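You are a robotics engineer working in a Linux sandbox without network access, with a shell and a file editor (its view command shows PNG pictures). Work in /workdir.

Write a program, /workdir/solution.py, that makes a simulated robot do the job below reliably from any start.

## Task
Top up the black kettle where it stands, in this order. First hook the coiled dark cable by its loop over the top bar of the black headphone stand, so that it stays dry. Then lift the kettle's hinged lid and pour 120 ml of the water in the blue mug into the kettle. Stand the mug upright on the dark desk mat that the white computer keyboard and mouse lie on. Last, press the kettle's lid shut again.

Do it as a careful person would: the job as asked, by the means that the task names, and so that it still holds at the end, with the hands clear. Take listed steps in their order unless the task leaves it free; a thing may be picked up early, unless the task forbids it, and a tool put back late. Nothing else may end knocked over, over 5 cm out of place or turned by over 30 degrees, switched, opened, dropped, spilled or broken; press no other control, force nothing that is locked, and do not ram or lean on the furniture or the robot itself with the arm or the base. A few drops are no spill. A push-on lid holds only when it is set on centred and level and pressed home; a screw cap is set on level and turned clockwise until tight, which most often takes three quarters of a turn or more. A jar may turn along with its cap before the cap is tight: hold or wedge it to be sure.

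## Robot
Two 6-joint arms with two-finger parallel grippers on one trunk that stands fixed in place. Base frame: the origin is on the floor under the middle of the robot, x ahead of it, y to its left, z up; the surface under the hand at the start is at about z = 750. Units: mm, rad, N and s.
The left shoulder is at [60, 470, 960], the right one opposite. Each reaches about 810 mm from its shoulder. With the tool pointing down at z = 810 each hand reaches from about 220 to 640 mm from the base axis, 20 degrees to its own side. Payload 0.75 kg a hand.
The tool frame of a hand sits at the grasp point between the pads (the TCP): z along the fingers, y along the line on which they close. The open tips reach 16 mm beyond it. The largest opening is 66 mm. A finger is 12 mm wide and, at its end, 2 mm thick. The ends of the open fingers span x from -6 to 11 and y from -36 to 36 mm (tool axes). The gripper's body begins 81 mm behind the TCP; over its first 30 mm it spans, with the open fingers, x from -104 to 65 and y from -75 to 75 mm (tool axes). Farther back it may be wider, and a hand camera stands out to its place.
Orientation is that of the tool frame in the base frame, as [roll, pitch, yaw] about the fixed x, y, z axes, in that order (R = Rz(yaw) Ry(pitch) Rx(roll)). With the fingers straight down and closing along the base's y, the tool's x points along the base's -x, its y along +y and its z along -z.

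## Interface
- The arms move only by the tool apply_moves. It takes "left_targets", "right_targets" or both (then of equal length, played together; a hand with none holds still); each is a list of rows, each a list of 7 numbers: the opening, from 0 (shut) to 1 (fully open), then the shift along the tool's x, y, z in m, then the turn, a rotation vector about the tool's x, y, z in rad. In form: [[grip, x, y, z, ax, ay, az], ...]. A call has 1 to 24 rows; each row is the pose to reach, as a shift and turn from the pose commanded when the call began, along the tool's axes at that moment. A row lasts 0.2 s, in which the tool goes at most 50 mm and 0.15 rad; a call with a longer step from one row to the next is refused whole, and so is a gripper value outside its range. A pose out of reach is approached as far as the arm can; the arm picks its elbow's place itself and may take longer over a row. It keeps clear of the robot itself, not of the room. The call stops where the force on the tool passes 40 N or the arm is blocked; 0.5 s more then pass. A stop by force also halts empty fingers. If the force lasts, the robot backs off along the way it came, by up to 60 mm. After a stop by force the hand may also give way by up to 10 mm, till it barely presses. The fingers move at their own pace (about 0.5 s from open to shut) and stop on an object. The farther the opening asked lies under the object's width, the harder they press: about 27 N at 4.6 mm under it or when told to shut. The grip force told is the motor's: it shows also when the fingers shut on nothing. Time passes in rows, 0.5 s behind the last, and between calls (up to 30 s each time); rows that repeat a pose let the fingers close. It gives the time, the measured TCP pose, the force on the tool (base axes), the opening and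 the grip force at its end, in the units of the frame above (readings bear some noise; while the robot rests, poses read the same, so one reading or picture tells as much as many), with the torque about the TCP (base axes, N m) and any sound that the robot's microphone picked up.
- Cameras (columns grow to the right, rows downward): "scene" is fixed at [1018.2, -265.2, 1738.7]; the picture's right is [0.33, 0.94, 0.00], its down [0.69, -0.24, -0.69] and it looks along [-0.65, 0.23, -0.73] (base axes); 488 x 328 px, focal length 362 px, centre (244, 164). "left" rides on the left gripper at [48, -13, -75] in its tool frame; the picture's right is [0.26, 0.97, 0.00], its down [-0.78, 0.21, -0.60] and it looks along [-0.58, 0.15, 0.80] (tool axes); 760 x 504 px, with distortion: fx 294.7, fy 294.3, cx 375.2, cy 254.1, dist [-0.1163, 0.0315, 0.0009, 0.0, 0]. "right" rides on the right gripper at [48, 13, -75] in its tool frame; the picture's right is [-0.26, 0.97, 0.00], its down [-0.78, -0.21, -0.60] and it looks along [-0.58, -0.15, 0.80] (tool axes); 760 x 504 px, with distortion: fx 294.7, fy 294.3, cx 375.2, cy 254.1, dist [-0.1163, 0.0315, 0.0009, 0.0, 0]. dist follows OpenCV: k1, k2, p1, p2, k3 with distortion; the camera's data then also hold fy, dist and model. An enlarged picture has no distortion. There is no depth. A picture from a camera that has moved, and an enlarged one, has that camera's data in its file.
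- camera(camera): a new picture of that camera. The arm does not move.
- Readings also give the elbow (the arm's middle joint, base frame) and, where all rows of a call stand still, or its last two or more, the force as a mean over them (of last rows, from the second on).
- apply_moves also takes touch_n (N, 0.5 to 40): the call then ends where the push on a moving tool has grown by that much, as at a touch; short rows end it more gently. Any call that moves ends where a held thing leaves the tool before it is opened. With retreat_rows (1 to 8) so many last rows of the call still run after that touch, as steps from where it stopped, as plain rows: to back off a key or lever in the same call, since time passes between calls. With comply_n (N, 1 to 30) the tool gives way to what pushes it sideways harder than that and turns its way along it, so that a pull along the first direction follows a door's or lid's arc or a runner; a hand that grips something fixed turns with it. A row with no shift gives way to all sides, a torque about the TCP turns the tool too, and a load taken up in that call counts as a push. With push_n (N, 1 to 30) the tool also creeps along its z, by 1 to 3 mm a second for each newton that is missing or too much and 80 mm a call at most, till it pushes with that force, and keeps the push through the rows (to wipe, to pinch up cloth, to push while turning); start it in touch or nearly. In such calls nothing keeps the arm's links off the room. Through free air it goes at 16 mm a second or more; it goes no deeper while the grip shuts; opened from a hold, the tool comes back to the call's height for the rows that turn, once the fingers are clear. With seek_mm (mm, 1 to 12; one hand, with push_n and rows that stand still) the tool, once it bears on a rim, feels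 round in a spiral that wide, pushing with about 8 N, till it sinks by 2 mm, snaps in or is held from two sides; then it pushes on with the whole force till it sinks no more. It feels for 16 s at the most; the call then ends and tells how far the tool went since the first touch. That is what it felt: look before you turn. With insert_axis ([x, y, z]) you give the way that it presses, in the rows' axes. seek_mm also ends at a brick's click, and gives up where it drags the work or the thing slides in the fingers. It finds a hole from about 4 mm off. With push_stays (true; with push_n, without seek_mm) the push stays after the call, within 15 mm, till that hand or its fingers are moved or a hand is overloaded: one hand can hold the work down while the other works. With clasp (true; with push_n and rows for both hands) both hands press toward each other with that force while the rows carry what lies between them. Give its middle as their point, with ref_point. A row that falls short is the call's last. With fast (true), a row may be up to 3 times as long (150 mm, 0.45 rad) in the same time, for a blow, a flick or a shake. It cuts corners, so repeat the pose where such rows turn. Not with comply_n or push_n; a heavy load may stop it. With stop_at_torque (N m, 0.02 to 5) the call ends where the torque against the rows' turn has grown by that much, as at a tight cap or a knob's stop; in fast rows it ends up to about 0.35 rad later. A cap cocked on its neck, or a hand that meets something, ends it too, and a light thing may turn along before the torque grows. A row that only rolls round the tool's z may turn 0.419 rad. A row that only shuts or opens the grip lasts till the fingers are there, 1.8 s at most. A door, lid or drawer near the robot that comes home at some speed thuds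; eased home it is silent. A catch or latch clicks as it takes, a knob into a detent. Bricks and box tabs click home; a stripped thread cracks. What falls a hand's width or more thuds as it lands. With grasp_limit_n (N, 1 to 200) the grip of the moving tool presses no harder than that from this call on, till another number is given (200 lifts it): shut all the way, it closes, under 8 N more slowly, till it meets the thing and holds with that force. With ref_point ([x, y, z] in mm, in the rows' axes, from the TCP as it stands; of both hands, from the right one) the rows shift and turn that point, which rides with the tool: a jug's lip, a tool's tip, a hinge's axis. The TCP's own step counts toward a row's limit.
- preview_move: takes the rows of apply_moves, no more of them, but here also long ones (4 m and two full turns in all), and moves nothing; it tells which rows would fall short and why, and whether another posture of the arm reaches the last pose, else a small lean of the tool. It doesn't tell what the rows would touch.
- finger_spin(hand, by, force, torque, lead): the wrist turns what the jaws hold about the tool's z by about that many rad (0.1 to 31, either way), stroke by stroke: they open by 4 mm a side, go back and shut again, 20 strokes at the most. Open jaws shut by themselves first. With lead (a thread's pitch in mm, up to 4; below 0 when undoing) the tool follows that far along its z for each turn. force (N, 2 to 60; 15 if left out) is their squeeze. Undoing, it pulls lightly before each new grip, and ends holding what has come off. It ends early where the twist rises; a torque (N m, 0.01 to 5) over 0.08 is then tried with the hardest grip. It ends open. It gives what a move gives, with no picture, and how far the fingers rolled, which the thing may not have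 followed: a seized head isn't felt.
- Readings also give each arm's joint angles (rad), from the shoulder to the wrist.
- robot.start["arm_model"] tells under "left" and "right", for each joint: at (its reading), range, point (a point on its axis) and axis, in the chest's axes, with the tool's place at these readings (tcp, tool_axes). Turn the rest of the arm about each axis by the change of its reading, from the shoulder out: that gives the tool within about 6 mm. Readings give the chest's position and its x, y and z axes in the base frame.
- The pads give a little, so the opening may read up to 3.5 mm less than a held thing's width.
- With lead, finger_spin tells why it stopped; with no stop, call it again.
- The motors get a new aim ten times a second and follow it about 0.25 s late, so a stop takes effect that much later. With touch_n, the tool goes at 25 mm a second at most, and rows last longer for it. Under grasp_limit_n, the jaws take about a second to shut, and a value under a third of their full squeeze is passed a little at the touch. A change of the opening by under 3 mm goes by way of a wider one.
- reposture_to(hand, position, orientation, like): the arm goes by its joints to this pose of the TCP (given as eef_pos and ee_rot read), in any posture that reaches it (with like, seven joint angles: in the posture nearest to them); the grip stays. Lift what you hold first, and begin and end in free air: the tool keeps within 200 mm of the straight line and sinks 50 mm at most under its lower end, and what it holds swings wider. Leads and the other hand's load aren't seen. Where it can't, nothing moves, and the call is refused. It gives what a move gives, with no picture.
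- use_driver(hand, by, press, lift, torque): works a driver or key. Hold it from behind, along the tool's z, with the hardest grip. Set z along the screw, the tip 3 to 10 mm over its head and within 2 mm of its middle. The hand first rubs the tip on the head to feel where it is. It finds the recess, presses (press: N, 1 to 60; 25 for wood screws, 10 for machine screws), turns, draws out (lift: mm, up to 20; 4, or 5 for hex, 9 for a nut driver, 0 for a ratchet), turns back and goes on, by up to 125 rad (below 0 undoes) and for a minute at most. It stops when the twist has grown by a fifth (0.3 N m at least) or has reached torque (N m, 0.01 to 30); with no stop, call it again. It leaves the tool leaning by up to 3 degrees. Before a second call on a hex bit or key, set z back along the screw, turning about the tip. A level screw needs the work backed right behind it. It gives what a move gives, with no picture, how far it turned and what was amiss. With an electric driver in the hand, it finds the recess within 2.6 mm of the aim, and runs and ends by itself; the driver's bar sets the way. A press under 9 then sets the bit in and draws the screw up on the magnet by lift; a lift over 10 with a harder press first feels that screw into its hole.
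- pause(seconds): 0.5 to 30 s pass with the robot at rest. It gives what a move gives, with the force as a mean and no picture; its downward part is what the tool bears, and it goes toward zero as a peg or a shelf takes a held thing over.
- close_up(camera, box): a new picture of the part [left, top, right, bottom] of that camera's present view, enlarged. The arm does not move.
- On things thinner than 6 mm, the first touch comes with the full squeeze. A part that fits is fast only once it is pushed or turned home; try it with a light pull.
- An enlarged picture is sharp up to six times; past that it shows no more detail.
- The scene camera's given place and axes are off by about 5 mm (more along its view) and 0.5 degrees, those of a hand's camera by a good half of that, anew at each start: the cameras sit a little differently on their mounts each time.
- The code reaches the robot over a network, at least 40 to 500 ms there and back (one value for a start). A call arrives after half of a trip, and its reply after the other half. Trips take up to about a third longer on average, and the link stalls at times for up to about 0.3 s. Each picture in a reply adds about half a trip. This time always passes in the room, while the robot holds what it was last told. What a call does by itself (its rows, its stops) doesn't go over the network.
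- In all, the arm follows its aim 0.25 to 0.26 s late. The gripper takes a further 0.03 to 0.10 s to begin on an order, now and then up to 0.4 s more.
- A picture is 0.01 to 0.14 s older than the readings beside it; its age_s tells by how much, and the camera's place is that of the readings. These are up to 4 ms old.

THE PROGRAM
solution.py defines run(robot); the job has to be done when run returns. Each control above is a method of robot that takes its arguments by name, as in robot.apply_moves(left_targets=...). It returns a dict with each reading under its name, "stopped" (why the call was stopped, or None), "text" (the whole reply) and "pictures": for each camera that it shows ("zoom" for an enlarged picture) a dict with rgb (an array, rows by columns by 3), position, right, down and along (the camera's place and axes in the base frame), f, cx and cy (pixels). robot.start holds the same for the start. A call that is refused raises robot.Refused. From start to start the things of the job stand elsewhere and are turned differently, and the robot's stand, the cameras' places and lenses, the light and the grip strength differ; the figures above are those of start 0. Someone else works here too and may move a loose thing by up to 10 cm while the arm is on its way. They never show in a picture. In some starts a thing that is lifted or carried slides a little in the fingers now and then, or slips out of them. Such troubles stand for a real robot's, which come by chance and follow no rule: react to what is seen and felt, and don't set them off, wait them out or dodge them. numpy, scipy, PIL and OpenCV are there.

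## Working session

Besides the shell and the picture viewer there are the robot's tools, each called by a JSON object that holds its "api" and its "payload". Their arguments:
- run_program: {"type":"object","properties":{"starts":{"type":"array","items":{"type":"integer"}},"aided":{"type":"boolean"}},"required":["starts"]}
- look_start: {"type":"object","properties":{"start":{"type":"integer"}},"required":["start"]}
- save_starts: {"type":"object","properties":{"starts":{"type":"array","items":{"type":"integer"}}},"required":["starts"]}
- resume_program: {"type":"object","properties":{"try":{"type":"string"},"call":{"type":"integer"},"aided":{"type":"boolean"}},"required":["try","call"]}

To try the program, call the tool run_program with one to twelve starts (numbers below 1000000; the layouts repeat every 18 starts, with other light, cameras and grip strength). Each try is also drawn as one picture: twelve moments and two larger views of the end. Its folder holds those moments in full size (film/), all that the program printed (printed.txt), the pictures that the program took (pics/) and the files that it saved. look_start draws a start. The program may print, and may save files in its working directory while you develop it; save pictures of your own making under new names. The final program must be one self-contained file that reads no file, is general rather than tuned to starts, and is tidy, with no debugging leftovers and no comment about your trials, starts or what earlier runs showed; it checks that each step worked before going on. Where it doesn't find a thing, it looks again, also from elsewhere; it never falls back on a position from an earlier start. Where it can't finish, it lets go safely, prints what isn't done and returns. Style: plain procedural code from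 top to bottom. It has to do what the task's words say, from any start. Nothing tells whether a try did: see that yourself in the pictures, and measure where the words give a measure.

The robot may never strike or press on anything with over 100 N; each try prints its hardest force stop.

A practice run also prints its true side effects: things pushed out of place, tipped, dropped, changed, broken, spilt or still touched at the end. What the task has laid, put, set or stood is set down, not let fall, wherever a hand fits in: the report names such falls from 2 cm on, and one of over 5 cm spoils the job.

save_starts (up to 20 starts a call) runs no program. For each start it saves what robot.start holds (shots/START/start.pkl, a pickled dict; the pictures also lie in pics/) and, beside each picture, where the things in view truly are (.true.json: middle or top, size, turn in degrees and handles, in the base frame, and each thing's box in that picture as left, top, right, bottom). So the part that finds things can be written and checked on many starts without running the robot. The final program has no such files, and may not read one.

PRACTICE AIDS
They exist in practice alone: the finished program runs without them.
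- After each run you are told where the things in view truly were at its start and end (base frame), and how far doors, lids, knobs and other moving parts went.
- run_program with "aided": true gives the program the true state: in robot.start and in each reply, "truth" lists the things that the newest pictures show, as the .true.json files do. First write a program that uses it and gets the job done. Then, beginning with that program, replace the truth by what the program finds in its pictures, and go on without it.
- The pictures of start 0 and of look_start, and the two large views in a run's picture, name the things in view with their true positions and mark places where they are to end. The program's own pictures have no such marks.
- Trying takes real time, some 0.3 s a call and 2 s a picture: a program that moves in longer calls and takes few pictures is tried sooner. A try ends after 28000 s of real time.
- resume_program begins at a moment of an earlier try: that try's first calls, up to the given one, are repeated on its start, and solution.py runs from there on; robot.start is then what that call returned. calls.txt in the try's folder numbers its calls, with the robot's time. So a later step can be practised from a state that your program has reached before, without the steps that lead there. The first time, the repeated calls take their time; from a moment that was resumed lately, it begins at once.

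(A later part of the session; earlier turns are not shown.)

```bash
cd /workdir/dev; cat p2_calib.py p3_things.py
```

```text
# ---------------------------------------------------------------- pictures

def take(w, camera, box=None):
    """A new view: the picture with its lens and the camera's true pose."""
    reply = w.robot.camera(camera=camera) if box is None else w.robot.close_up(camera=camera, box=box)
    picture = note(w, reply)["pictures"][camera if box is None else "zoom"]
    given = shift(picture["position"])
    given[:3, :3] = Rotation.from_matrix(np.column_stack([picture[k] for k in ("right", "down", "along")])).as_matrix()
    view = SimpleNamespace(camera=camera, rgb=picture["rgb"], given=given, f=picture["f"], cache={},
                           fy=picture.get("fy", picture["f"]), cx=picture["cx"] - 0.5, cy=picture["cy"] - 0.5,
                           dist=np.array(picture.get("dist", np.zeros(5))))
    if camera != "scene":
        arm = w.arms[camera]
        view.motors, view.width = arm.motors, arm.width
        view.on_tool = w.on_tool[camera]
    locate_view(w, view)
    return view


def locate_view(w, view):
    if view.camera == "scene":
        view.pose = view.given @ w.scene_error
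    else:
        arm = w.arms[view.camera]
        view.tool = true_tool(arm, view.motors, view.given @ inverse(view.on_tool), arm.offsets)
        view.pose = view.tool @ view.on_tool @ arm.mount


def project(view, points, pose=None):
    """Pixels of base points, and whether they lie in the picture."""
    pose = view.pose if pose is None else pose
    local = (points - pose[:3, 3]) @ pose[:3, :3]
    depth = np.maximum(local[..., 2], 1.0)
    x, y = local[..., 0] / depth, local[..., 1] / depth
    if view.dist.any():
        k1, k2, p1, p2, k3 = view.dist
        r2 = x * x + y * y
        scale = 1 + r2 * (k1 + r2 * (k2 + r2 * k3))
        x, y = (x * scale + 2 * p1 * x * y + p2 * (r2 + 2 * x * x), y * scale + p1 * (r2 + 2 * y * y) + 2 * p2 * x * y)
    u, v = view.cx + view.f * x, view.cy + view.fy * y
    height, width = view.rgb.shape[:2]
    return np.stack([u, v], -1), (depth > 1) & (u >= 0) & (v >= 0) & (u <= width - 1) & (v <= height - 1)


def rays_of(view, pixels):
    """Directions of pixels in the camera's axes."""
    lens = np.array([[view.f, 0, view.cx], [0, view.fy, view.cy], [0, 0, 1]])
    flat = cv2.undistortPointsIter(np.reshape(pixels, (-1, 1, 2)).astype(float), lens, view.dist, None, None,
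                                   (cv2.TERM_CRITERIA_COUNT, 20, 0))[:, 0]
    return np.column_stack([flat, np.ones(len(flat))])


def on_level(pose, rays, height):
    """Where a camera's rays meet a level plane."""
    way = rays @ pose[:3, :3].T
    return pose[:3, 3] + way * ((height - pose[2, 3]) / way[:, 2])[:, None]


def sample(image, pixels):
    flat = np.clip(pixels, -9, 9999).astype(np.float32).reshape(-1, 2)
    padded = np.pad(flat, ((0, -len(flat) % 512), (0, 0))).reshape(-1, 512, 2)
    values = cv2.remap(image, padded, None, cv2.INTER_LINEAR, borderMode=cv2.BORDER_REPLICATE)
    return values.reshape((-1,) + image.shape[2:])[:len(flat)].reshape(pixels.shape[:-1] + image.shape[2:])


def blur(image, sigma):
    return cv2.GaussianBlur(np.asarray(image, np.float32), (0, 0), sigma)


def zoom_on(w, camera, centre, radius):
    """An enlarged view of a ball around a base point; None if the camera doesn't see it."""
    whole = SimpleNamespace(**vars(w.whole[camera]))
    if camera != "scene":
        arm = w.arms[camera]
        whole.pose = tool_now(arm) @ w.on_tool[camera] @ arm.mount
    else:
        locate_view(w, whole)
    pixels, seen = project(whole, centre + radius * np.vstack([np.zeros(3), np.eye(3), -np.eye(3)]))
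    if not seen[0]:
        return None
    size = np.array(whole.rgb.shape[1::-1], float)
    half = size / 2 * np.clip(np.abs(pixels - pixels[0]).max() * 2 / size[1], 1 / 6, 1)
    middle = np.clip(pixels[0], half, size - half)
    return take(w, camera, np.r_[middle - half, middle + half].tolist())


# ---------------------------------------------------------------- the desk as a map, and calibration

CELL = 2.0
PLAN = np.stack(np.meshgrid(np.arange(60, 1000, CELL), np.arange(-950, 950, CELL), [DESK], indexing="ij"), -1)[:, :, 0]
MAT_THICKNESS, MAT_DEPTH = 3.0, 320.0


def from_above(views, pose=None):
    """The views laid on the desk's plane, and where they cover it."""
    total, count = 0, 0
    for view in views:
        pixels, seen = project(view, PLAN, pose)
        total = total + sample(view.rgb, pixels) * seen[..., None].astype(np.float32)
        count = count + seen
    return total / np.maximum(count, 1)[..., None], count > 0


def cell_of(points):
    return tuple(np.clip(np.round((points[..., k] - PLAN[0, 0, k]) / CELL).astype(int), 0, PLAN.shape[k] - 1) for k in (0, 1))


def band(image, known, fine, coarse):
    shade = np.log(image.mean(-1) + 3) * known
    return (blur(shade, fine) / (blur(known, fine) + 1e-6) - blur(shade, coarse) / (blur(known, coarse) + 1e-6)) * known


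def leather(image, known):
    """The faint pattern of the desk's cover, blanked wherever something else shows."""
    other = (np.abs(band(image, known, 1, 3)) > 0.06) | (image.mean(-1) > 170) | ~known
    plain = ~ndimage.maximum_filter(other, 7)
    return np.clip(band(image, plain, 1, 6), -0.1, 0.1).astype(np.float32), plain


def match_patches(pattern, plain, chart, reach, least):
    """Desk points of a view's patches, where the map has them, and how alike they are."""
    half, found = 16, []
    edge = half + reach
    usable = (ndimage.uniform_filter(plain * 1.0, 2 * half) > 0.7) & (ndimage.uniform_filter(chart[1] * 1.0, 2 * half) > 0.3)
    for i, j in product(range(edge, pattern.shape[0] - edge, 12), range(edge, pattern.shape[1] - edge, 12)):
        patch = pattern[i - half:i + half + 1, j - half:j + half + 1]
        if not usable[i, j] or patch.std() < 0.006:
            continue
        alike = cv2.matchTemplate(chart[0][i - edge:i + edge + 1, j - edge:j + edge + 1], patch, cv2.TM_CCORR_NORMED)
        _, best, _, (v, u) = cv2.minMaxLoc(alike)
        if best > least and min(u, v) > 0 and max(u, v) < 2 * reach:
            peak = [u + peak_offset(*alike[u - 1:u + 2, v]), v + peak_offset(*alike[u, v - 1:v + 2]), reach]
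            found.append(np.r_[PLAN[i, j], PLAN[i, j] + CELL * (np.array(peak) - reach), best])
    found = np.reshape(found, (-1, 7))
    return found[:, :3], found[:, 3:6], found[:, 6]


def peak_offset(before, at, after):
    return 0.5 * (before - after) / np.minimum(before - 2 * at + after, -1e-9)


def agreeing(eye, seen, mapped, alike):
    """The largest set of matches that one small turn of the camera explains."""
    a, b = unit(seen - eye), unit(mapped - eye)
    best = np.zeros(len(a), bool)
    for pair in np.random.default_rng(0).integers(len(a), size=(200, 2)):
        if np.linalg.norm(a[pair[0]] - a[pair[1]]) > 0.05:
            spin = Rotation.align_vectors(b[pair], a[pair])[0]
            fits = np.linalg.norm(spin.apply(a) - b, axis=1) < 0.02
            if spin.magnitude() < 0.2 and alike[fits].sum() > alike[best].sum():
                best = fits
    return best


def register(w, view, stages=((36, 0.5, 8), (8, 0.5, 3), (4, 0.6, 2))):
    """Matches a hand's view to the map: the camera's pose, its rays and their points on the map."""
    pose, x = view.pose, np.zeros(6)
    for reach, least, tolerance in stages:
        seen, mapped, alike = match_patches(*leather(*from_above([view], pose)), w.chart, reach, least)
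        keep = agreeing(pose[:3, 3], seen, mapped, alike) if reach > 20 and len(seen) else alike > 0
        if keep.sum() < 10:
            return None
        rays, mapped = placed(inverse(pose), seen[keep]), mapped[keep]

        def errors(x):
            return (on_level(view.pose @ twist(x), rays, DESK) - mapped)[:, :2].ravel()
        for outlier in (20 * tolerance if reach > 20 else tolerance, tolerance / 2):
            x = least_squares(errors, x, [0.1] * 3 + [30] * 3, outlier, 4)
        pose = view.pose @ twist(x)
    good = np.linalg.norm(errors(x).reshape(-1, 2), axis=1) < tolerance
    return (pose, rays[good], mapped[good]) if good.sum() >= 40 and good.mean() > 0.5 else None


def surface_height(w, points):
    if w.mat is None:
        return np.full(len(points), DESK)
    return DESK + MAT_THICKNESS * ((points - w.mat.edge) @ w.mat.inward > 0)


def calibrate(w):
    """Fits the joints' offsets and the three cameras' mounts to all matches; gives the misfit in mm."""
    spread = np.r_[[0.008] * 3, 4, 4, 7, np.tile(np.r_[np.array([0.5, 0.6, 0.6, 2.5, 2, 3]) * DEG, [0.005] * 3, 2.5, 2.5, 4], 2)]
    scene = w.whole["scene"].given
    sets = []
    for view, rays, mapped in w.matches:
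        pick = np.linspace(0, len(rays) - 1, min(len(rays), 70)).astype(int)
        sets.append((view, rays[pick], placed(inverse(scene), mapped[pick]), surface_height(w, mapped[pick])))

    def adopt(x):
        w.scene_error = twist(x[:6])
        for arm, part in zip(w.arms.values(), x[6:].reshape(2, 12)):
            arm.offsets, arm.mount = part[:6].copy(), twist(part[6:])

    def errors(x):
        adopt(x)
        out = []
        for view, rays, scene_rays, height in sets:
            locate_view(w, view)
            out.append((on_level(view.pose, rays, height) - on_level(scene @ w.scene_error, scene_rays, height))[:, :2])
        return np.concatenate(out).ravel() / 4
    x = least_squares(errors, least_squares(errors, np.zeros(30), spread, 100, 2), spread, 0.7, 4)
    misfit = 4 * np.median(np.abs(errors(x)))
    for view in w.views:
        locate_view(w, view)
    return misfit


def aimed(position, target, roll):
    """Tool poses at positions, pointing at targets; at roll 0 the camera is on the robot's side."""
    way = unit(np.asarray(target, float) - position)
    tilt = turn(unit(np.cross(-Z, way)), np.arccos(np.clip(-way[..., 2], -1, 1)))
    return shift(position) @ tilt @ turn(Z, roll) @ turn(Y, np.pi)


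def joint_line(a, b):
    return np.linspace(a, b, int(np.abs(b - a).max() / (2 * DEG)) + 2)


def rest_joints(arm):
    """Folded over the robot's own base, out of the scene camera's way."""
    inward = arm.side * 55 * DEG
    spot = arm.shoulder + 200 * heading(inward) + 200 * Z
    return joints_for(arm, aimed(spot, spot - Z, inward))[0]


# Right hand's place (x, y, z), the desk point that it aims at (x, y) and its roll in degrees; the left is its mirror image.
SURVEY = [((300, -200, 1110), (340, -200), 20), ((420, -200, 1110), (400, 0), 110), ((330, -120, 1110), (520, 0), -20),
          ((440, -340, 1110), (360, -260), -90), ((400, -520, 1110), (400, -350), 80), ((290, -400, 1110), (480, -400), 0)]
SURVEY_MORE = [((420, -250, 1100), (420, -100), 60), ((350, -250, 1100), (300, -50), -40), ((450, -380, 1100), (480, -200), 120)]


def survey(w):
    """Maps the desk with the scene camera, looks it over with both hands and calibrates them."""
    for arm in w.arms.values():
        anchor(w, arm)
        follow(w, arm, joint_line(joints_now(arm), rest_joints(arm)), 45)
    w.whole["scene"] = take(w, "scene")
    size = np.array(w.whole["scene"].rgb.shape[1::-1])
    pixels, seen = project(w.whole["scene"], PLAN[90:380:10, 125:-125:10])
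    for corner in product(range(3), range(3)):
        low, high = np.array(corner) * size * 0.32, (np.array(corner) * 0.32 + 0.36) * size
        if (seen & (pixels > low).all(-1) & (pixels < high).all(-1)).sum() > 10:
            w.views.append(take(w, "scene", np.r_[low, high].tolist()))
    w.chart = leather(*from_above(w.views))
    for arm in w.arms.values():
        mirror, matched = np.array([1, arm.side, 1]), 0
        for number, (spot, target, roll) in enumerate(SURVEY + SURVEY_MORE):
            if number >= len(SURVEY) and matched >= 5:
                break
            goal = joints_for(arm, aimed(mirror * spot, mirror * (*target, DESK), arm.side * roll * DEG))[0]
            follow(w, arm, joint_line(joints_now(arm), goal), 45)
            view = w.whole[arm.hand] = take(w, arm.hand)
            w.views.append(view)
            found = register(w, view)
            if found:
                w.matches.append((view, *found[1:]))
                matched += 1
        follow(w, arm, joint_line(joints_now(arm), rest_joints(arm)), 45)
        if matched < 3:
            raise RuntimeError(f"the {arm.hand} hand's pictures can't be matched to the desk")
    if calibrate(w) > 2.5:
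        raise RuntimeError("the arms can't be calibrated")


def make_world(robot):
    w = SimpleNamespace(robot=robot, arms={hand: make_arm(robot.start, hand) for hand in HANDS}, scene_error=np.eye(4),
                        on_tool={}, whole={}, views=[], matches=[], chart=None, mat=None, things={}, lid=0.0)
    note(w, robot.start)
    for hand, arm in w.arms.items():
        picture = robot.start["pictures"][hand]
        given = shift(picture["position"])
        given[:3, :3] = Rotation.from_matrix(np.column_stack([picture[k] for k in ("right", "down", "along")])).as_matrix()
        w.on_tool[hand] = inverse(arm.read) @ given
    return w


# ---------------------------------------------------------------- shapes of the things
# Each has its origin on the desk under its axis. Its x points to the kettle's or the mug's handle, to the
# tip of the stand's bar or to the cable's plugs.

def spaced(corners, step):
    """Points along a polyline and its directions there."""
    corners = np.array(corners, float)
    length = np.r_[0, np.cumsum(np.linalg.norm(np.diff(corners, axis=0), axis=1))]
    marks = (np.arange(int(length[-1] / step) + 1) + 0.5) * length[-1] / (int(length[-1] / step) + 1)
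    ahead, behind = (np.column_stack([np.interp(marks + d, length, c) for c in corners.T]) for d in (0.3, -0.3))
    return (ahead + behind) / 2, unit(ahead - behind)


def arc(radius, z, first=0, last=360):
    return radius * heading(np.linspace(first, last, 61) * DEG) + z * Z


def make_shape(edges=(), rods=(), cones=(), circles=(), guards=(), step=6.0):
    """edges: polylines; rods: (polyline, radius); cones: (x, lower z, its radius, upper z, its radius);
    circles: (radius, z) to search by; guards: rods that only serve for keeping clear."""
    lines = [spaced(edge, step) for edge in edges] + [np.zeros((2, 0, 3))]
    tubes = [np.column_stack([*spaced(line, step)]) for line, _ in rods]
    tubes = [np.column_stack([t, np.tile([radius, 0], (len(t), 1))]) for t, (_, radius) in zip(tubes, rods)]
    for x, z0, r0, z1, r1 in cones:
        if z1 - z0 > 25:
            at, way = spaced([(x, 0, z0), (x, 0, z1)], step)
            tubes.append(np.column_stack([at, way, np.interp(at[:, 2], (z0, z1), (r0, r1)), np.full(len(at), (r1 - r0) / (z1 - z0))]))
    points, tubes = np.vstack([p for p, _ in lines]), np.vstack(tubes + [np.zeros((0, 8))])
    extent = np.vstack([points, tubes[:, :3]])
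    middle = (extent.min(0) + extent.max(0)) / 2
    return SimpleNamespace(
        points=points, ways=np.vstack([d for _, d in lines]), cones=cones, circles=circles, tubes=tubes,
        middle=middle, size=np.linalg.norm(extent - middle, axis=1).max() + 25,
< truncated lines 310-441 >
...2] * 2 * nx * ny) / (edges[..., 0] + 0.014 ** 2)


def support(views, parts, blockers=(), slack=1.0):
    """Share of the outlines of (shape, pose) parts that the views show as edges, give or take `slack` mm."""
    total, count = 0.0, 0
    for view, (shape, pose) in product(views, parts):
        points, pixels, normals = visible_outline(view, shape, pose, blockers)
        if len(points):
            size = slack * view.f / np.linalg.norm(placed(pose, points) - view.pose[:3, 3], axis=1)
            across = pixels[:, None] + (size[:, None] * np.linspace(-1, 1, 5))[..., None] * normals[:, None]
            total += (np.maximum(lined_up(sample(edges_of(view), across), normals[:, None]), 0) ** 3).max(1).sum()
            count += len(points)
    return total / (count + 30)


def edge_matches(view, shape, pose, reach, blockers):
    """Outline points with the likeliest edge within `reach` mm: points, edge pixels, normals, mm for a pixel."""
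    points, pixels, normals = visible_outline(view, shape, pose, blockers)
    if not len(points):
        return points, pixels, normals, np.zeros(0)
    size = np.linalg.norm(placed(pose, points) - view.pose[:3, 3], axis=1) / view.f
    steps = np.linspace(-1, 1, 2 * int(np.clip(reach / np.median(size), 4, 40)) + 1)
    offsets = np.maximum(reach / size, 2.5)[:, None] * steps
    edges = sample(edges_of(view), pixels[:, None] + offsets[..., None] * normals[:, None])
    strength = np.sqrt(edges[..., 0])
    worth = np.maximum(lined_up(edges, normals[:, None]), 0) ** 3 * strength ** 0.4 * np.exp(-steps ** 2)
    worth[:, 1:-1] *= (strength[:, 1:-1] >= strength[:, :-2]) & (strength[:, 1:-1] >= strength[:, 2:])
    rows, best = np.arange(len(points)), worth[:, 1:-1].argmax(1) + 1
    fine = peak_offset(strength[rows, best - 1], strength[rows, best], strength[rows, best + 1]).clip(-1, 1)
    found = pixels + (offsets[rows, best] + fine * (offsets[:, 1] - offsets[:, 0]))[:, None] * normals
    keep = worth[rows, best] > 0.015
    return points[keep], found[keep], normals[keep], size[keep]


# The mug's rounded lip and foot: the ring's radius and height, the rounding's radius and the angle up to which it is blue.
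MUG_LIP, MUG_FOOT, MUG_TAPER = (36.75, 92.7, 2.3, 60 * DEG), (32.5, 5.5, 5.5, 86 * DEG), 0.012


def mug_edges(eye):
    """The mug's outline for an eye, in its own axes: points, directions, ways across, and where blue lies behind and white ahead."""
    out, edges = heading(np.arange(0, 360, 3) * DEG), []
    for up, (ring, height, rounding, glaze) in ((1, MUG_LIP), (-1, MUG_FOOT)):
        toward = wrap(np.arctan2(up * (eye[2] - height), out @ eye - ring) - glaze)
        span = np.arccos(np.minimum(rounding / np.hypot(eye[2] - height, out @ eye - ring), 1))
        angle = glaze + np.clip(0, toward - span, toward + span)
        shown = (angle > 0) & ((angle <= glaze) | (up > 0 and eye[2] > MUG_HEIGHT + 0.1 * np.linalg.norm(eye)))
        normal, side = np.cos(angle)[:, None] * out + up * np.sin(angle)[:, None] * Z, np.sign(glaze - angle)
        across = up * np.cross(normal, np.cross(Z, out)) * (side == 0)[:, None] + side[:, None] * normal
        edges.append(np.column_stack([ring * out + height * Z + rounding * normal, np.cross(Z, out), across, side >= 0, side <= 0])[shown])
    if np.hypot(*eye[:2]) > 1.2 * MUG_RADIUS:
        for side in heading(np.arctan2(eye[1], eye[0]) + np.array([-1, 1]) * np.arccos(MUG_RADIUS / np.hypot(*eye[:2]))):
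            edges.append([(*(MUG_RADIUS - MUG_TAPER * (MUG_LIP[1] - z)) * side[:2], z, *Z, *side, 1, 0) for z in range(8, 90, 2)])
    return np.split(np.vstack(edges), [3, 6, 9, 10], axis=1)


def blue_and_white(view):
    if "colours" not in view.cache:
        colour = blur(view.rgb, 0.8)
        view.cache["colours"] = np.dstack([colour[..., 2] - colour[..., 0], 0.5 * colour[..., 0]]) / (blur(colour.mean(-1), 12) + 12)[..., None]
    return view.cache["colours"]


def mug_matches(view, shape, pose, reach, blockers):
    """Like edge_matches, for the borders of the mug's blue outside and of its white rim."""
    points, ways, outward, blue, white = mug_edges(placed(inverse(pose), view.pose[None, :3, 3])[0])
    pixels, seen = project(view, placed(pose, points))
    normals = unit(project(view, placed(pose, points + 0.5 * ways))[0] - pixels)[:, ::-1] * [-1, 1]
    normals *= np.sign((normals * (project(view, placed(pose, points + 0.5 * outward))[0] - pixels)).sum(1, keepdims=True))
    size = np.linalg.norm(placed(pose, points) - view.pose[:3, 3], axis=1) / view.f
    steps = np.linspace(-1, 1, 121)
    across = pixels[:, None] + (np.maximum(reach / size, 5)[:, None] * steps)[..., None] * normals[:, None]
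    behind, ahead = (sample(blue_and_white(view), across + d * normals[:, None]) for d in (-1.5, 1.5))
    fall = (blue * (behind - ahead)[..., 0] * (behind[..., 0] > 0.03) + white * (ahead - behind)[..., 1] * (ahead[..., 0] < 0.15))
    rows, best = np.arange(len(points)), (fall * np.exp(-0.7 * steps ** 2)).argmax(1)
    keep = seen & (fall[rows, best] > 0.12) & ~behind_fingers(view, placed(pose, points))
    return points[keep], across[rows, best][keep], normals[keep], size[keep]


def fit_outline(views, parts_at, spread, reaches, blockers=(), matcher=edge_matches):
    """The unknowns x for which the (shape, pose) parts of parts_at(x) lie on the views' edges."""
    x = np.zeros(len(spread))
    for reach in reaches:
        found = [(view, k, *matcher(view, shape, pose, reach, blockers))
                 for view, (k, (shape, pose)) in product(views, enumerate(parts_at(x)))]

        def errors(x):
            parts = parts_at(x)
            return np.concatenate([((project(view, placed(parts[k][1], points))[0] - pixels) * normals).sum(1) * size / 2
                                   for view, k, points, pixels, normals, size in found])
        x = least_squares(errors, x, spread, reach / 8, 3)
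    return x


def parts_of(w, name, pose):
    parts = [(SHAPES[name], pose)]
    return parts + [(LID, lid_pose(pose, w.lid))] if name == "kettle" else parts


def blockers_for(w, name):
    return [(SHAPES[other], pose) for other, pose in w.things.items() if other != name and other in ("kettle", "mug")]


def fit_standing(w, name, views, pose, reaches, spread=(20, 20, 0.01, 0.4)):
    """Fits the place and the turn of a thing that stands upright."""
    def moved(x):
        return shift(x[:3]) @ pose @ turn(Z, x[3])
    return moved(fit_outline(views, lambda x: parts_of(w, name, moved(x)), spread, reaches, blockers_for(w, name)))


def fit_mug(view, mug, reaches, tilt=0.15):
    """Fits the mug's place and tilt to a view; also gives the shares of its rim and of its whole outline that show."""
    def moved(x):
        return mug @ shift(0, 0, 85) @ twist(np.r_[x[:2], 0, x[2:]]) @ shift(0, 0, -85)
    pose = moved(fit_outline([view], lambda x: [(MUG, moved(x))], [tilt, tilt, 10, 10, 10], reaches, matcher=mug_matches))
    points, pixels, normals, size = mug_matches(view, MUG, pose, 1.5, ())
    close = np.abs(((project(view, placed(pose, points))[0] - pixels) * normals).sum(1) * size) < 0.7
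    return pose, np.sum(close & (points[:, 2] > MUG_LIP[1])) / 120, close.sum() / 260


def by_handle(view, mug):
    """The mug's pose, turned about its axis to where a view shows its handle, if it does."""
    angles = np.arange(-30, 31, 2) * DEG
    worth = np.array([support([view], [(HANDLE, pose)], [(MUG, mug)]) for pose in mug @ turn(Z, angles)]) - 0.1 * angles ** 2
    return mug @ turn(Z, angles[worth.argmax()]) if worth.max() > np.median(worth) + 0.09 else mug


def circle_votes(views, circles, grid):
    """For each point of a desk grid, how clearly the views show level circles around it."""
    votes = 0
    for radius, z in circles:
        span = np.arange(-int(radius / CELL) - 4, int(radius / CELL) + 5) * CELL
        dy, dx = np.meshgrid(span, span, indexing="ij")
        band = np.exp(-0.5 * ((np.hypot(dx, dy) - radius) / 2.0) ** 2) / (dx ** 2 + dy ** 2 + 1)
        field, cover = 0, 0
        for view in views:
            pixels, seen = project(view, grid + z * Z)
            if seen.any():
                edges = tensor(sample(view.rgb, pixels), 0.7)
                seen = ndimage.minimum_filter(seen, 5)
                field = field + edges[..., 1:] * (seen / (edges[..., 0] + 0.02 ** 2))[..., None]
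                cover = cover + seen
        if np.any(cover):
            total = (band * (dx ** 2 + dy ** 2)).sum()
            votes = votes + (cv2.filter2D(field[..., 0], -1, band * (dx ** 2 - dy ** 2) / total)
                             + cv2.filter2D(field[..., 1], -1, band * 2 * dx * dy / total)) / np.sqrt(blur(cover, radius / CELL / 2) + 1)
    return votes + np.zeros(grid.shape[:2])


def blueness(views, pose):
    """Share of the mug's side that shows blue, in the view where it is greatest."""
    best = 0.0
    for view in views:
        facing = np.arctan2(*(view.pose[:3, 3] - pose[:3, 3])[1::-1])
        side = pose[:3, 3] + np.vstack([MUG_RADIUS * heading(facing + np.linspace(-0.7, 0.7, 5)) + z * Z for z in (30, 50, 70)])
        pixels, seen = project(view, side)
        colour = sample(view.rgb, pixels).astype(float)
        best = max(best, np.mean(seen & (colour[:, 2] > 1.3 * colour[:, 0] + 3)))
    return best


def search(w, name, views, near=None, within=140):
    """The likeliest pose of a standing thing in the views and its support; near: only around this point."""
    grid = PLAN[60:320, 100:-100]
    if near is not None:
        i, j = cell_of(near)
        cells = int((within + 90) / CELL)
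        grid = PLAN[max(i - cells, 0):i + cells, max(j - cells, 0):j + cells]
    votes = circle_votes(views, SHAPES[name].circles, grid)
    peaks = (votes == ndimage.maximum_filter(votes, 9)) & (votes > 0)
    if near is not None:
        peaks &= np.linalg.norm((grid - near)[..., :2], axis=-1) < within
    spots = grid[peaks][np.argsort(-votes[peaks])]
    if name == "mug":
        spots = [spot for spot in spots[:12] if blueness(views, shift(spot)) > 0.3]
    blockers, best = blockers_for(w, name), (None, 0.0)
    for spot in spots[:3]:
        seeing = [view for view in views if project(view, spot + np.outer([0, 100, 200], Z))[1].any()]
        seeing = sorted(seeing, key=lambda view: np.linalg.norm(view.pose[:3, 3] - spot) / view.f)[:8]
        turns = shift(spot) @ turn(Z, np.arange(0, 360, 8) * DEG)
        worth = np.array([support(seeing, parts_of(w, name, pose), blockers, 4) for pose in turns])
        tops = np.flatnonzero(worth == ndimage.maximum_filter(worth, 5, mode="wrap"))
        for k in tops[np.argsort(-worth[tops])][:2]:
            pose = fit_standing(w, name, seeing, turns[k], (7, 4, 2.5))
            best = max(best, (pose, support(seeing, parts_of(w, name, pose), blockers, 1.5)), key=lambda b: b[1])
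        if best[1] > 0.6:
            break
    return best


def find_mat(w):
    """The mat shows as a long, thin, dark line with the white keyboard behind it; also maps how far the things on it are."""
    maps, ridge, cover = [], 0, 0
    for view in w.views:
        if view.camera != "scene":
            image, seen = from_above([view])
            seen &= ~behind_fingers(view, PLAN.reshape(-1, 3)).reshape(seen.shape)
            maps.append(np.ma.array(image.mean(-1), mask=~seen)[::2, ::2])
            shade = np.log(image.mean(-1) + 3)
            before, behind = np.roll(shade, 2, 0), np.roll(shade, -2, 0)
            even = ndimage.minimum_filter(seen, 7) & (np.abs(before - behind) < 0.2) & (before < np.log(170))
            ridge, cover = ridge + even * np.clip(np.minimum(before, behind) - shade, 0, 0.15), cover + even
    ridge = blur(ridge / (cover + 1), 0.6)
    yaw, depth = np.meshgrid(np.arange(-15, 15, 0.2) * DEG, np.arange(380, 720, 1.0))
    along = np.arange(-500, 700, 4.0)
    best = np.argmax([ridge[cell_of(d * X + along[:, None] * heading(row + np.pi / 2)[:, None])].mean(-1)
                      for row, d in zip(yaw, depth[:, 0])])
    inward, edge = heading(yaw.flat[best]), depth.flat[best] * X + DESK * Z
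    line = ndimage.median_filter(ridge[cell_of(edge + along[:, None] * np.cross(Z, inward))], 21)
    shown = along[line > max(0.5 * np.percentile(line, 75), 0.012)]
    shade = np.ma.median(np.ma.stack(maps), 0).filled(255).repeat(2, 0).repeat(2, 1)
    inside = (PLAN - edge) @ inward
    white = (blur(shade, 1.5) > 2 * np.median(shade[(np.abs(inside) < 100) & (np.abs(PLAN[..., 1]) < 500)])) & (inside > 0)
    if len(shown) < 100 or white[(inside < MAT_DEPTH) & (PLAN[..., 1] > shown.min())].sum() < 2000:
        return None
    return SimpleNamespace(edge=edge, inward=inward, ends=(shown.min(), shown.max()),
                           clutter=CELL * ndimage.distance_transform_edt(~white & (inside < MAT_DEPTH)))


def water_level(view, mug):
    """Height of the water in the mug's middle, and the share of its edge that shows."""
    colour = np.log(blur(view.rgb, 0.8) + 5)
    out = heading(np.arange(0, 360, 2) * DEG)
    ring = MUG_BORE * (out - (out @ mug[2, :3] / mug[2, 2])[:, None] * Z)
    eye = placed(inverse(mug), view.pose[None, :3, 3])[0]

    def matches(view, shape, pose, reach, blockers):
        """Like edge_matches, for the line inside which the wall loses red without growing brighter."""
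        wall = placed(inverse(mug) @ pose, ring)
        mouth = wall + (MUG_HEIGHT - wall[:, 2:]) / (eye[2] - wall[:, 2:]) * (eye - wall)
        pixels, seen = project(view, placed(pose, ring))
        normals = unit(np.roll(pixels, 1, 0) - np.roll(pixels, -1, 0))[:, ::-1] * [-1, 1]
        normals *= np.sign((normals * (pixels - pixels.mean(0))).sum())
        size = np.linalg.norm(wall - eye, axis=1) / view.f
        steps = np.linspace(-1, 1, 101)
        across = pixels[:, None] + (reach * steps / size[:, None])[..., None] * normals[:, None]
        inside, outside = (sample(colour, across + side * max(0.45 / size.mean(), 1.3) * normals[:, None]) for side in (-1, 1))
        change = ndimage.uniform_filter1d(outside - inside, 3, 0, mode="wrap")
        fall = (change[..., 0] - change[..., 1:].mean(-1)) * (change[..., 1] > -0.1)
        rows, best = np.arange(len(ring)), (fall * np.exp(-0.3 * steps ** 2)).argmax(1)
        keep = (seen & ~behind_fingers(view, placed(pose, ring)) & (np.hypot(*mouth.T[:2]) < MUG_BORE - 2)
                & (fall[rows, best] > 0.025))
        return ring[keep], across[rows, best][keep], normals[keep], size[keep]
    found = []
    for guess in range(12, 80, 8):
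        x = guess * Z + fit_outline([view], lambda x: [(MUG, mug @ shift(guess * Z + x))], [0.4, 0.4, 30], (4, 3, 2, 1, 1), matcher=matches)
        points, pixels, normals, size = matches(view, MUG, mug @ shift(x), 1.5, ())
        miss = ((project(view, placed(mug @ shift(x), points))[0] - pixels) * normals).sum(1) * size
        found.append((x[2], np.sum(np.abs(miss) < 0.3) / len(ring)))
    return max(found, key=lambda f: f[1])
```

```bash
cd /workdir/dev; sed -n 30,170p p3_things.py
```

```text
    middle = (extent.min(0) + extent.max(0)) / 2
    return SimpleNamespace(
        points=points, ways=np.vstack([d for _, d in lines]), cones=cones, circles=circles, tubes=tubes,
        middle=middle, size=np.linalg.norm(extent - middle, axis=1).max() + 25,
        rods=[(np.array(a, float), np.array(b, float), r) for line, r in (*rods, *guards) for a, b in zip(line, line[1:])])


MUG_RADIUS, MUG_HEIGHT, MUG_BORE, MUG_FLOOR = 39.0, 95.0, 34.3, 6.0
EAR = [([(41, y, 76), (50, y, 80), (60, y, 76), (68, y, 66), (71, y, 54), (68, y, 40), (60, y, 27), (50, y, 20), (41, y, 16)], 4)
       for y in (-3, 3)]
HANDLE = make_shape(rods=EAR, step=4.0)
MUG = make_shape(
    edges=[arc(MUG_RADIUS - 1.2, MUG_HEIGHT - 0.4), arc(MUG_RADIUS - 1, 1)], cones=[(0, 0, MUG_RADIUS, MUG_HEIGHT - 1, MUG_RADIUS)],
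    rods=EAR, circles=[(MUG_RADIUS - 1.2, MUG_HEIGHT)], step=4.0)

RIM, RIM_RADIUS, HINGE, KNOB, LID_OPEN = 196.0, 59.0, np.array([62.0, 0, 199]), np.array([-13.0, 0, 221]), 82 * DEG
SPOUT = [(-30, 51, RIM), (-46, 35, RIM), (-60, 19, RIM), (-72, 8, RIM), (-77, 0, RIM)]
KETTLE = make_shape(
    edges=[arc(RIM_RADIUS, RIM, -120, 120), SPOUT, SPOUT * np.array([1, -1, 1]), arc(77, 4)],
    cones=[(0, 0, 78, RIM - 2, RIM_RADIUS), (-45, 170, 20, RIM - 2, 30)],
    rods=[([(66, 0, 174), (100, 0, 173), (117, 0, 166), (126, 0, 150), (129, 0, 70), (122, 0, 52), (105, 0, 43), (78, 0, 42)], 11.5),
          ([(40, -69, 22), (55, -95, 22)], 8)],
    circles=[(RIM_RADIUS, RIM), (77, 4)])
LID = make_shape(
    edges=[arc(57.5, 200, -133, 133), [(-39, -41, 200), (-39, 41, 200)], arc(11, KNOB[2]) + KNOB[0] * X],
    cones=[(7, 188, 44, 204, 48), (KNOB[0], 205, 5, 225, 11)], step=4.0,
    guards=[([*arc(53, 198, -133, 133)[::10], (-36, -39, 198)], 7)])

BAR, BAR_RADIUS, POST, BEND, TIP = 262.0, 8.0, -36.0, 52.0, np.array([66.0, 0, 272])
STAND = make_shape(
    edges=[arc(65, 8)], cones=[(0, 0, 65, 8, 65)], circles=[(65, 8)],
    rods=[([(POST, 0, 12), (POST, 0, BAR - 8)], 6.5), ([(POST + 4, 0, BAR), (BEND, 0, BAR), TIP], BAR_RADIUS)], step=5.0)

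COIL, COIL_HALF, COIL_Z = 29.5, 5.0, 6.0
CABLE = make_shape(
    edges=[[(53, y, 6), (85, y, 5)] for y in (17.5, 6.5, -8.5, -15.5)] + [[(86, 7, 5), (86, 17, 5)], [(86, -9, 5), (86, -15, 5)]],
    rods=[([tuple(p) for p in arc(COIL, COIL_Z)[::3]], COIL_HALF), ([(36, 15, 4), (42, 12, 4), (52, 12, 4)], 1.3),
          ([(35, -15, 4), (42, -12, 4), (52, -12, 4)], 1.3)],
    circles=[(COIL - COIL_HALF, COIL_Z), (COIL + COIL_HALF, COIL_Z)], step=3.0)
SHAPES = {"kettle": KETTLE, "mug": MUG, "stand": STAND, "cable": CABLE, "lid": LID}


def lid_pose(kettle, angle):
    return kettle @ shift(HINGE) @ turn(Y, angle) @ shift(-HINGE)


def distance_to(shape, points):
    """Signed distance of points, in a shape's own axes, from its solids."""
    nearest = np.full(points.shape[:-1], 1e4)
    for x, z0, r0, z1, r1 in shape.cones:
        z = points[..., 2]
        side = np.hypot(points[..., 0] - x, points[..., 1]) - np.interp(z, (z0, z1), (r0, r1))
        end = np.maximum(z0 - z, z - z1)
        nearest = np.minimum(nearest, np.where((side > 0) & (end > 0), np.hypot(side, end), np.maximum(side, end)))
    for a, b, radius in shape.rods:
        along = np.clip((points - a) @ (b - a) / ((b - a) @ (b - a)), 0, 1)
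        nearest = np.minimum(nearest, np.linalg.norm(points - a - along[..., None] * (b - a), axis=-1) - radius)
    return nearest


def behind_cones(shape, points, eye):
    """Whether a shape's thick parts hide points from an eye, all in its own axes."""
    steps = np.array([3, 6, 10, 15, 22, 30, 45, 60, 80, 100, 125, 150, 180, 220, 260, 300, 350.0])
    steps = np.minimum(steps, np.linalg.norm(eye - points, axis=1)[:, None])
    along = points[:, None] + steps[..., None] * unit(eye - points)[:, None]
    return (distance_to(SimpleNamespace(cones=shape.cones, rods=()), along) < -1.0).any(1)


# A finger as two convex solids: faces (a, b, c, d) with a x + b y + c z + d < 0 inside, and y counted outward from its pad.
FINGER_SOLIDS = np.array([[[0, -1, -0.075, 1.2], [0, 1, 0.39, -8.2], [0, 0, 1, -16], [-1, 0, 0.33, -10.3], [1, 0.38, 0.33, -13], [0, 0, -1, -49]],
                          [[0, -1, -0.075, 1.2], [0, 1, 0, -26], [0, 0, 1, 45], [-1, 0, 0, -30], [1, 0, 0, -24], [0, 0, -1, -72]]])


def behind_fingers(view, points):
    hidden = np.zeros(len(points), bool)
    if view.camera == "scene":
        return hidden
    local = placed(inverse(view.tool), np.vstack([view.pose[:3, 3], points]))
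    for side, faces in product((-1, 1), FINGER_SOLIDS):
        outside = (local * [1, side, 1] - view.width / 2 * Y) @ faces[:, :3].T + faces[:, 3] - 2.0
        slope = outside[1:] - outside[0]
        cross = -outside[0] / np.where(np.abs(slope) < 1e-9, 1e-9, slope)
        hidden |= np.where(slope < 0, cross, 0).max(1) < np.where(slope >= 0, cross, 1).min(1).clip(max=1)
    return hidden


def outline(shape, eye):
    """Points and directions of the edges that a shape shows to an eye, in its own axes."""
    at, way, radius, slope = shape.tubes[:, :3], shape.tubes[:, 3:6], shape.tubes[:, 6], shape.tubes[:, 7]
    height = ((eye - at) * way).sum(1)
    toward = eye - at - height[:, None] * way
    cosine = (radius + slope * height) / np.maximum(np.linalg.norm(toward, axis=1), 1e-6)
    keep = (np.abs(cosine) < 0.95) & (np.abs(height) < 8 * np.linalg.norm(toward, axis=1))
    points, ways = [shape.points], [shape.ways]
    for side in (-1, 1):
        sine = side * np.sqrt(1 - np.minimum(cosine ** 2, 1))
        out = cosine[:, None] * unit(toward) + sine[:, None] * np.cross(way, unit(toward))
        points.append((at + radius[:, None] * out)[keep])
        ways.append((way + slope[:, None] * out)[keep])
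    points, ways = np.vstack(points), np.vstack(ways)
    shown = ~behind_cones(shape, points, eye)
    return points[shown], ways[shown]


def visible_outline(view, shape, pose, blockers=()):
    """The outline's points in view: in the shape's axes, as pixels, and the edge's normal there."""
    eye = view.pose[None, :3, 3]
    points, ways = outline(shape, placed(inverse(pose), eye)[0])
    base = placed(pose, points)
    pixels, seen = project(view, base)
    seen &= ~behind_fingers(view, base)
    for other, at in blockers:
        seen &= ~behind_cones(other, placed(inverse(at), base), placed(inverse(at), eye)[0])
    along = unit(project(view, placed(pose, points + 0.5 * ways))[0] - pixels)
    return points[seen], pixels[seen], along[seen][:, ::-1] * [-1, 1]


# ---------------------------------------------------------------- finding the things

def tensor(rgb, sigma):
    """Strength and doubled direction of the colour edges of a picture."""
    shade = blur(np.log(rgb.astype(np.float32) + 8), sigma)
    gx, gy = (cv2.Sobel(shade, cv2.CV_32F, *order, scale=1 / 8) for order in ((1, 0), (0, 1)))
    return np.dstack([(gx * gx + gy * gy).mean(-1), (gx * gx - gy * gy).mean(-1), (2 * gx * gy).mean(-1)])


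def edges_of(view):
    if "edges" not in view.cache:
        view.cache["edges"] = tensor(view.rgb, 0.9)
    return view.cache["edges"]


def lined_up(edges, normals):
    """From -1 to 1: how well clear edges have these normals."""
    nx, ny = normals[..., 0], normals[..., 1]
    return (edges[..., 1] * (nx * nx - ny * ny) + edges[..., 2] * 2 * nx * ny) / (edges[..., 0] + 0.014 ** 2)


def support(views, parts, blockers=(), slack=1.0):
    """Share of the outlines of (shape, pose) parts that the views show as edges, give or take `slack` mm."""
    total, count = 0.0, 0
```

```bash
cd /workdir/dev; cat p4_plan.py p5_look.py
```

```text
# ---------------------------------------------------------------- keeping clear
# Arms and what they hold are sets of balls: rows of x, y, z and radius.

FINGER = np.array([(x, 1.2 - 0.075 * z + r, z, r) for z in (14, 9, 2, -8, -21, -37, -56) for r in [3.5 - 0.157 * z]
                   for x in np.linspace(0.33 * z - 10.3 + r, 15.5 - 0.47 * z - r, 3)])
PALM = np.array([(x, y, -83, 16) for x in (-11, 16) for y in (-61, -37, -12, 12, 37, 61)]
                + [(50, y, -80, 19) for y in (-18, 18)] + [(-5, 0, z, 41) for z in (-120, -160, -200)]
                + [(-85, y, z, 27) for y in (-10, 10) for z in (-108, -128)] + [(-50, 0, -135, 28)], float)
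LOADS = {"mug": np.array([(0, 0, z, 40) for z in (35, 55, 68)] + [(*p, 9) for p in spaced(arc(32, 88), 16)[0]]
                         + [(*p, 9) for p in spaced(arc(32, 8), 16)[0]] + [(*a, 8) for a, _, _ in MUG.rods]),
         "cable": np.array([(*p, 6) for p in spaced(arc(COIL, COIL_Z), 9)[0]]
                           + [(x, y, 6, 7) for x in (44, 56, 68, 80) for y in (-12, 12)])}
PLATFORM = np.array([182, 842])   # the front and the top of the robot's stand


def finger_balls(width):
    one = FINGER + [0, width / 2, 0, 0]
    return np.vstack([one, one * [1, -1, 1, 1]])


def carried(pose, balls):
    at = placed(pose, balls[:, :3])
    return np.concatenate([at, np.broadcast_to(balls[:, 3:], at.shape[:-1] + (1,))], -1)


def arm_balls(arm, q):
    """Balls of the hand's body, the forearm and the upper arm."""
    shoulder, elbow, _, tool = links(arm, q)
    return np.concatenate([carried(tool, PALM), carried(elbow, np.array([(0, 0, z, 38.0) for z in range(0, 300, 45)])),
                           carried(shoulder, np.array([(0, 0, z, 42.0) for z in (170, 235)]))], -2)


def obstacles(w, lid=None):
    """The things in the room by name, as (shape, pose)."""
    held = [arm.load.name for arm in w.arms.values() if arm.load]
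    found = {name: (SHAPES[name], pose) for name, pose in w.things.items() if name not in held}
    if "kettle" in found:
        found["lid"] = (LID, lid_pose(w.things["kettle"], w.lid if lid is None else lid))
    return found


def room_left(w, arm, balls, skip=()):
    """Least distance, over the last but one axis, of balls from everything that isn't skipped."""
    at, radius = balls[..., :3], balls[..., 3]
    over = np.stack([at[..., 0] - PLATFORM[0], at[..., 2] - PLATFORM[1]], -1)
    free = np.minimum(np.linalg.norm(over.clip(min=0), axis=-1), np.hypot(at[..., 0] + 60, at[..., 1]) - 90)
    if "desk" not in skip:
        free = np.minimum(free, at[..., 2] - DESK)
    if w.mat is not None:
        free = np.minimum(free, np.maximum(w.mat.clutter[cell_of(at)], at[..., 2] - DESK - 45))
    for other in w.arms.values():
        free = np.minimum(free, np.linalg.norm(at - other.shoulder + 30 * Z, axis=-1) - 85)
        if other is not arm:
            _, elbow, _, tool = links(other, joints_now(other))
            bulk = [carried(tool, np.array([(0, 0, -30, 70.0), (-20, 0, -120, 105)])),
                    carried(elbow, np.array([(0, 0, z, 55.0) for z in (0, 80, 160, 240)]))]
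            if other.load:
                bulk.append(carried(tool @ other.load.pose, np.array([(10, 0, 45, 80.0)])))
            for *centre, size in np.vstack(bulk):
                free = np.minimum(free, np.linalg.norm(at - centre, axis=-1) - size)
    for name, (shape, pose) in obstacles(w).items():
        if name not in skip:
            local = placed(inverse(pose), at)
            near = np.linalg.norm(local - shape.middle, axis=-1) < shape.size + radius + 50
            free[near] = np.minimum(free[near], distance_to(shape, local[near]))
    return np.minimum((free - radius).min(-1), 50)


def clearance(w, arm, q, width=None, touched=(), load=None, skip=()):
    """Room around the arm; the fingers and the load may meet what is `touched`, and nothing minds what is skipped."""
    tool, load = tool_at(arm, q), load or arm.load
    front = carried(tool, finger_balls(arm.opening if width is None else width))
    if load:
        front = np.concatenate([front, carried(tool @ load.pose, LOADS[load.name])], -2)
        skip = (*skip, load.name)
    return np.minimum(room_left(w, arm, front, (*touched, *skip)), room_left(w, arm, arm_balls(arm, q), skip))


def joint_path(arm, poses):
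    """Joint angles along rows of poses, and the least room that each row leaves the joints (below 0: no way)."""
    q, room = joints_for(arm, poses)
    jump = np.abs(np.diff(q, axis=-2)).max((-1, -2))
    return q, np.where(jump < 1.0, room.min(-1), -1)


def tilt_of(pose):
    return np.arccos(np.clip(pose[..., 2, 2], -1, 1))


def mug_tilt(arm, q):
    if arm.load and arm.load.name == "mug":
        return tilt_of(tool_at(arm, q) @ arm.load.pose)
    return np.zeros(q.shape[:-1])


def righted(mug, share=1.0):
    """The mug's pose with a share of its tilt taken out, turning about the middle of its rim."""
    top = mug[:3, 3] + MUG_HEIGHT * mug[:3, 2]
    return shift(top) @ turn(unit(np.cross(mug[:3, 2], Z)), share * tilt_of(mug)) @ shift(-top) @ mug


def route(w, arm, goal, margin=25.0):
    """A joint path through free air to a goal: straight if that is clear, else by two random trees."""
    start = joints_now(arm)
    ends = np.array([start, goal])
    end_room, end_joints, end_tilt = clearance(w, arm, ends), joint_room(arm, ends), mug_tilt(arm, ends)

    def clear(path):
        away = np.abs(path[:, None] - ends).max(-1)
        return ((joint_room(arm, path) >= np.minimum(0, (end_joints - 0.01 + 0.1 * away).min(1))).all()
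                and (mug_tilt(arm, path) <= np.maximum(12 * DEG, (end_tilt + 0.01 - 0.25 * away).max(1))).all()
                and (clearance(w, arm, path) >= np.minimum(margin, (end_room - 1 + 40 * away).min(1))).all())
    if clear(joint_line(start, goal)):
        return joint_line(start, goal)
    random, trees = np.random.default_rng(0), [[(start, None)], [(goal, None)]]

    def nearest(tree, q):
        return min(tree, key=lambda node: np.abs((node[0] - q) * [3, 3, 2, 1, 1, 0.5]).sum())
    for count in range(1500):
        ours, theirs = trees[count % 2], trees[1 - count % 2]
        aim = start + random.random() * (goal - start) + random.normal(size=6) * [0.4, 0.5, 0.5, 0.6, 0.6, 0.6]
        node = nearest(ours, aim)
        q = node[0] + (aim - node[0]) * min(1, random.uniform(0.1, 0.6) / np.abs(aim - node[0]).max())
        if mug_tilt(arm, q) > 8 * DEG:
            mug = tool_at(arm, q) @ arm.load.pose
            q = joints_for(arm, righted(mug, random.uniform(0.2, 1)) @ inverse(arm.load.pose))[0]
        if not clear(joint_line(node[0], q)):
            continue
        ours.append((q, node))
        meeting = nearest(theirs, q)
        if clear(joint_line(q, meeting[0])):
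            way = []
            for node in (ours[-1], meeting)[::1 - 2 * (count % 2)]:
                way.reverse()
                while node:
                    way.append(node[0])
                    node = node[1]
            path, at = [], 0
            while at < len(way) - 1:
                ahead = next(k for k in range(len(way) - 1, at, -1) if k == at + 1 or clear(joint_line(way[at], way[k])))
                path.append(joint_line(way[at], way[ahead]))
                at = ahead
            return np.vstack(path)
    return route(w, arm, goal, margin / 2) if margin > 20 else None


def travel(w, arm, goal, pace=45.0):
    """Goes through free air to a joint goal; tells whether it got there."""
    path = route(w, arm, goal)
    return path is not None and not follow(w, arm, path, pace)


def glide(w, arm, poses, pace=15.0, **options):
    """Takes the tool along straight lines through poses; tells why it didn't get there, if so."""
    poses = [tool_now(arm), *np.reshape(poses, (-1, 4, 4))]
    dense = np.vstack([between(a, b, int(max(np.multiply(gap(a, b), (0.2, 30)))) + 2)[1:] for a, b in zip(poses, poses[1:])])
    q, room = joints_for(arm, dense)
    if room.min() < -3.5 * DEG or np.abs(np.diff(np.vstack([joints_now(arm), q]), axis=0)).max() > 0.7:
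        return "out of reach"
    return follow(w, arm, q, pace, **options)


# ---------------------------------------------------------------- choosing poses, and looking again

def grid(*axes):
    """All combinations of angles given in degrees."""
    return [part.ravel() * DEG for part in np.meshgrid(*axes, indexing="ij")]


def ranked(worth, count):
    """Indices of the best few that are possible at all."""
    best = np.argsort(-worth)[:count]
    return best[np.isfinite(worth[best])]


def ease(room, enough):
    """A cost for too little room: 0 with enough of it, -1 with none, and impossible below that."""
    return np.where(room > 0, -(1 - np.minimum(room / enough, 1)) ** 2, -np.inf)


SURE = 0.27   # the support from which a thing counts as seen


def nearest_arm(w, name):
    return min(w.arms.values(), key=lambda arm: np.linalg.norm(arm.shoulder - w.things[name][:3, 3]))


def rest(w, arm):
    if not (travel(w, arm, rest_joints(arm)) or travel(w, arm, rest_joints(arm))):
        raise RuntimeError(f"the {arm.hand} arm finds no way back")


def watch(w, arm, target, distance, elevations=(50, 65, 80), bearings=range(0, 360, 30)):
    """A view of a target by the hand's camera from one of these directions; None if the arm can't get there."""
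    bearing, elevation, roll = grid(bearings, elevations, np.arange(0, 360, 30))
    toward = np.cos(elevation)[:, None] * heading(bearing) + np.sin(elevation)[:, None] * Z
    way = unit(distance * Z - w.on_tool[arm.hand][:3, 3])
    askew = shift(0, 0, distance) @ turn(unit(np.cross(way, Z)), np.arccos(way[2])) @ shift(0, 0, -distance)
    q, room = joints_for(arm, aimed(target + distance * toward, target, roll) @ askew)
    sight = target + np.linspace(0.5, 1, 4)[:, None] * distance * toward[:, None]
    blocked = distance_to(KETTLE, placed(inverse(w.things["kettle"]), sight)).min(-1) < 25 if "kettle" in w.things else 0
    worth = ease(room, 15 * DEG) + ease(clearance(w, arm, q) - 15, 25) - 0.15 * np.abs(q - joints_now(arm)).max(-1) - blocked
    for k in ranked(worth, 3):
        if travel(w, arm, q[k], 20 if arm.load else 45):
            return take(w, arm.hand)
    return None


def confirm(w, name, view):
    """Fits a thing anew to a close view; tells whether it is still about where it was."""
    pose = fit_standing(w, name, [view], w.things[name], (7, 4, 2.5, 1.5), (8, 8, 2, 0.1))
    seen = support([view], parts_of(w, name, pose), blockers_for(w, name), 1.5) > SURE
    if name == "mug":
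        rim, share, _ = fit_mug(view, pose, (5, 3, 1.5), 0.002)
        pose[:3, 3], seen = rim[:3, 3], share > 0.2
        pose = by_handle(view, pose)
    if seen:
        w.things[name] = pose
    return seen


def look_for(w, arm, name):
    """Finds a thing near where it was last: from where the hand is, and then from other sides."""
    near = w.things[name][:3, 3]
    middle = near + SHAPES[name].middle[2] * Z
    for bearings in (None, range(0, 360, 30), (60, 90, 120), (240, 270, 300), (150, 180, 210, 330, 0, 30)):
        view = take(w, arm.hand) if bearings is None else watch(w, arm, middle, 150 + SHAPES[name].size, bearings=bearings)
        if view:
            pose, share = search(w, name, [view], near)
            if share > SURE + 0.05:
                w.things[name] = pose
                return
    raise RuntimeError(f"the {name} can't be found")


def find_things(w):
    """Finds the mat and the things in the survey, and takes further views while anything is missing."""
    spots = [(x, y, DESK + 60) for x in (330, 520) for y in (-380, 280, -120, 60)]
    while True:
        if w.mat is None:
            w.mat = find_mat(w)
            if w.mat:
                calibrate(w)
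        for name in ("kettle", "mug", "stand", "cable"):
            if name not in w.things:
                pose, share = search(w, name, w.views)
                if share > SURE:
                    w.things[name] = pose
        missing = [name for name in ("kettle", "mug", "stand", "cable") if name not in w.things] + ["mat"] * (w.mat is None)
        if not missing:
            return
        if not spots:
            raise RuntimeError("can't find the " + " or the ".join(missing))
        for spot in (spots.pop(0), spots.pop(0)):
            arm = w.arms["left" if spot[1] > 0 else "right"]
            goal = joints_for(arm, aimed(np.array([spot[0] - 60, 0.7 * spot[1] - 110 * arm.side, 1100]), spot, 0.0))[0]
            if not follow(w, arm, joint_line(joints_now(arm), goal), 45):
                w.views.append(take(w, arm.hand))
            follow(w, arm, joint_line(joints_now(arm), rest_joints(arm)), 45)


def close_in(w, arm, name, stages):
    """Takes the hand through poses given in a thing's axes, looking before each whether the thing is still there."""
    if not travel(w, arm, joints_for(arm, w.things[name] @ stages[0])[0]):
        return False
    way = []
    for number, stage in enumerate(stages[1:], 2):
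        way.append(tool_now(arm))
        if (not confirm(w, name, take(w, arm.hand))
                or glide(w, arm, w.things[name] @ stage, 10, learn=number < len(stages))
                or gap(tool_now(arm), w.things[name] @ stage)[0] > 9):
            glide(w, arm, way[::-1], 12, learn=False)
            return False
    return True
```

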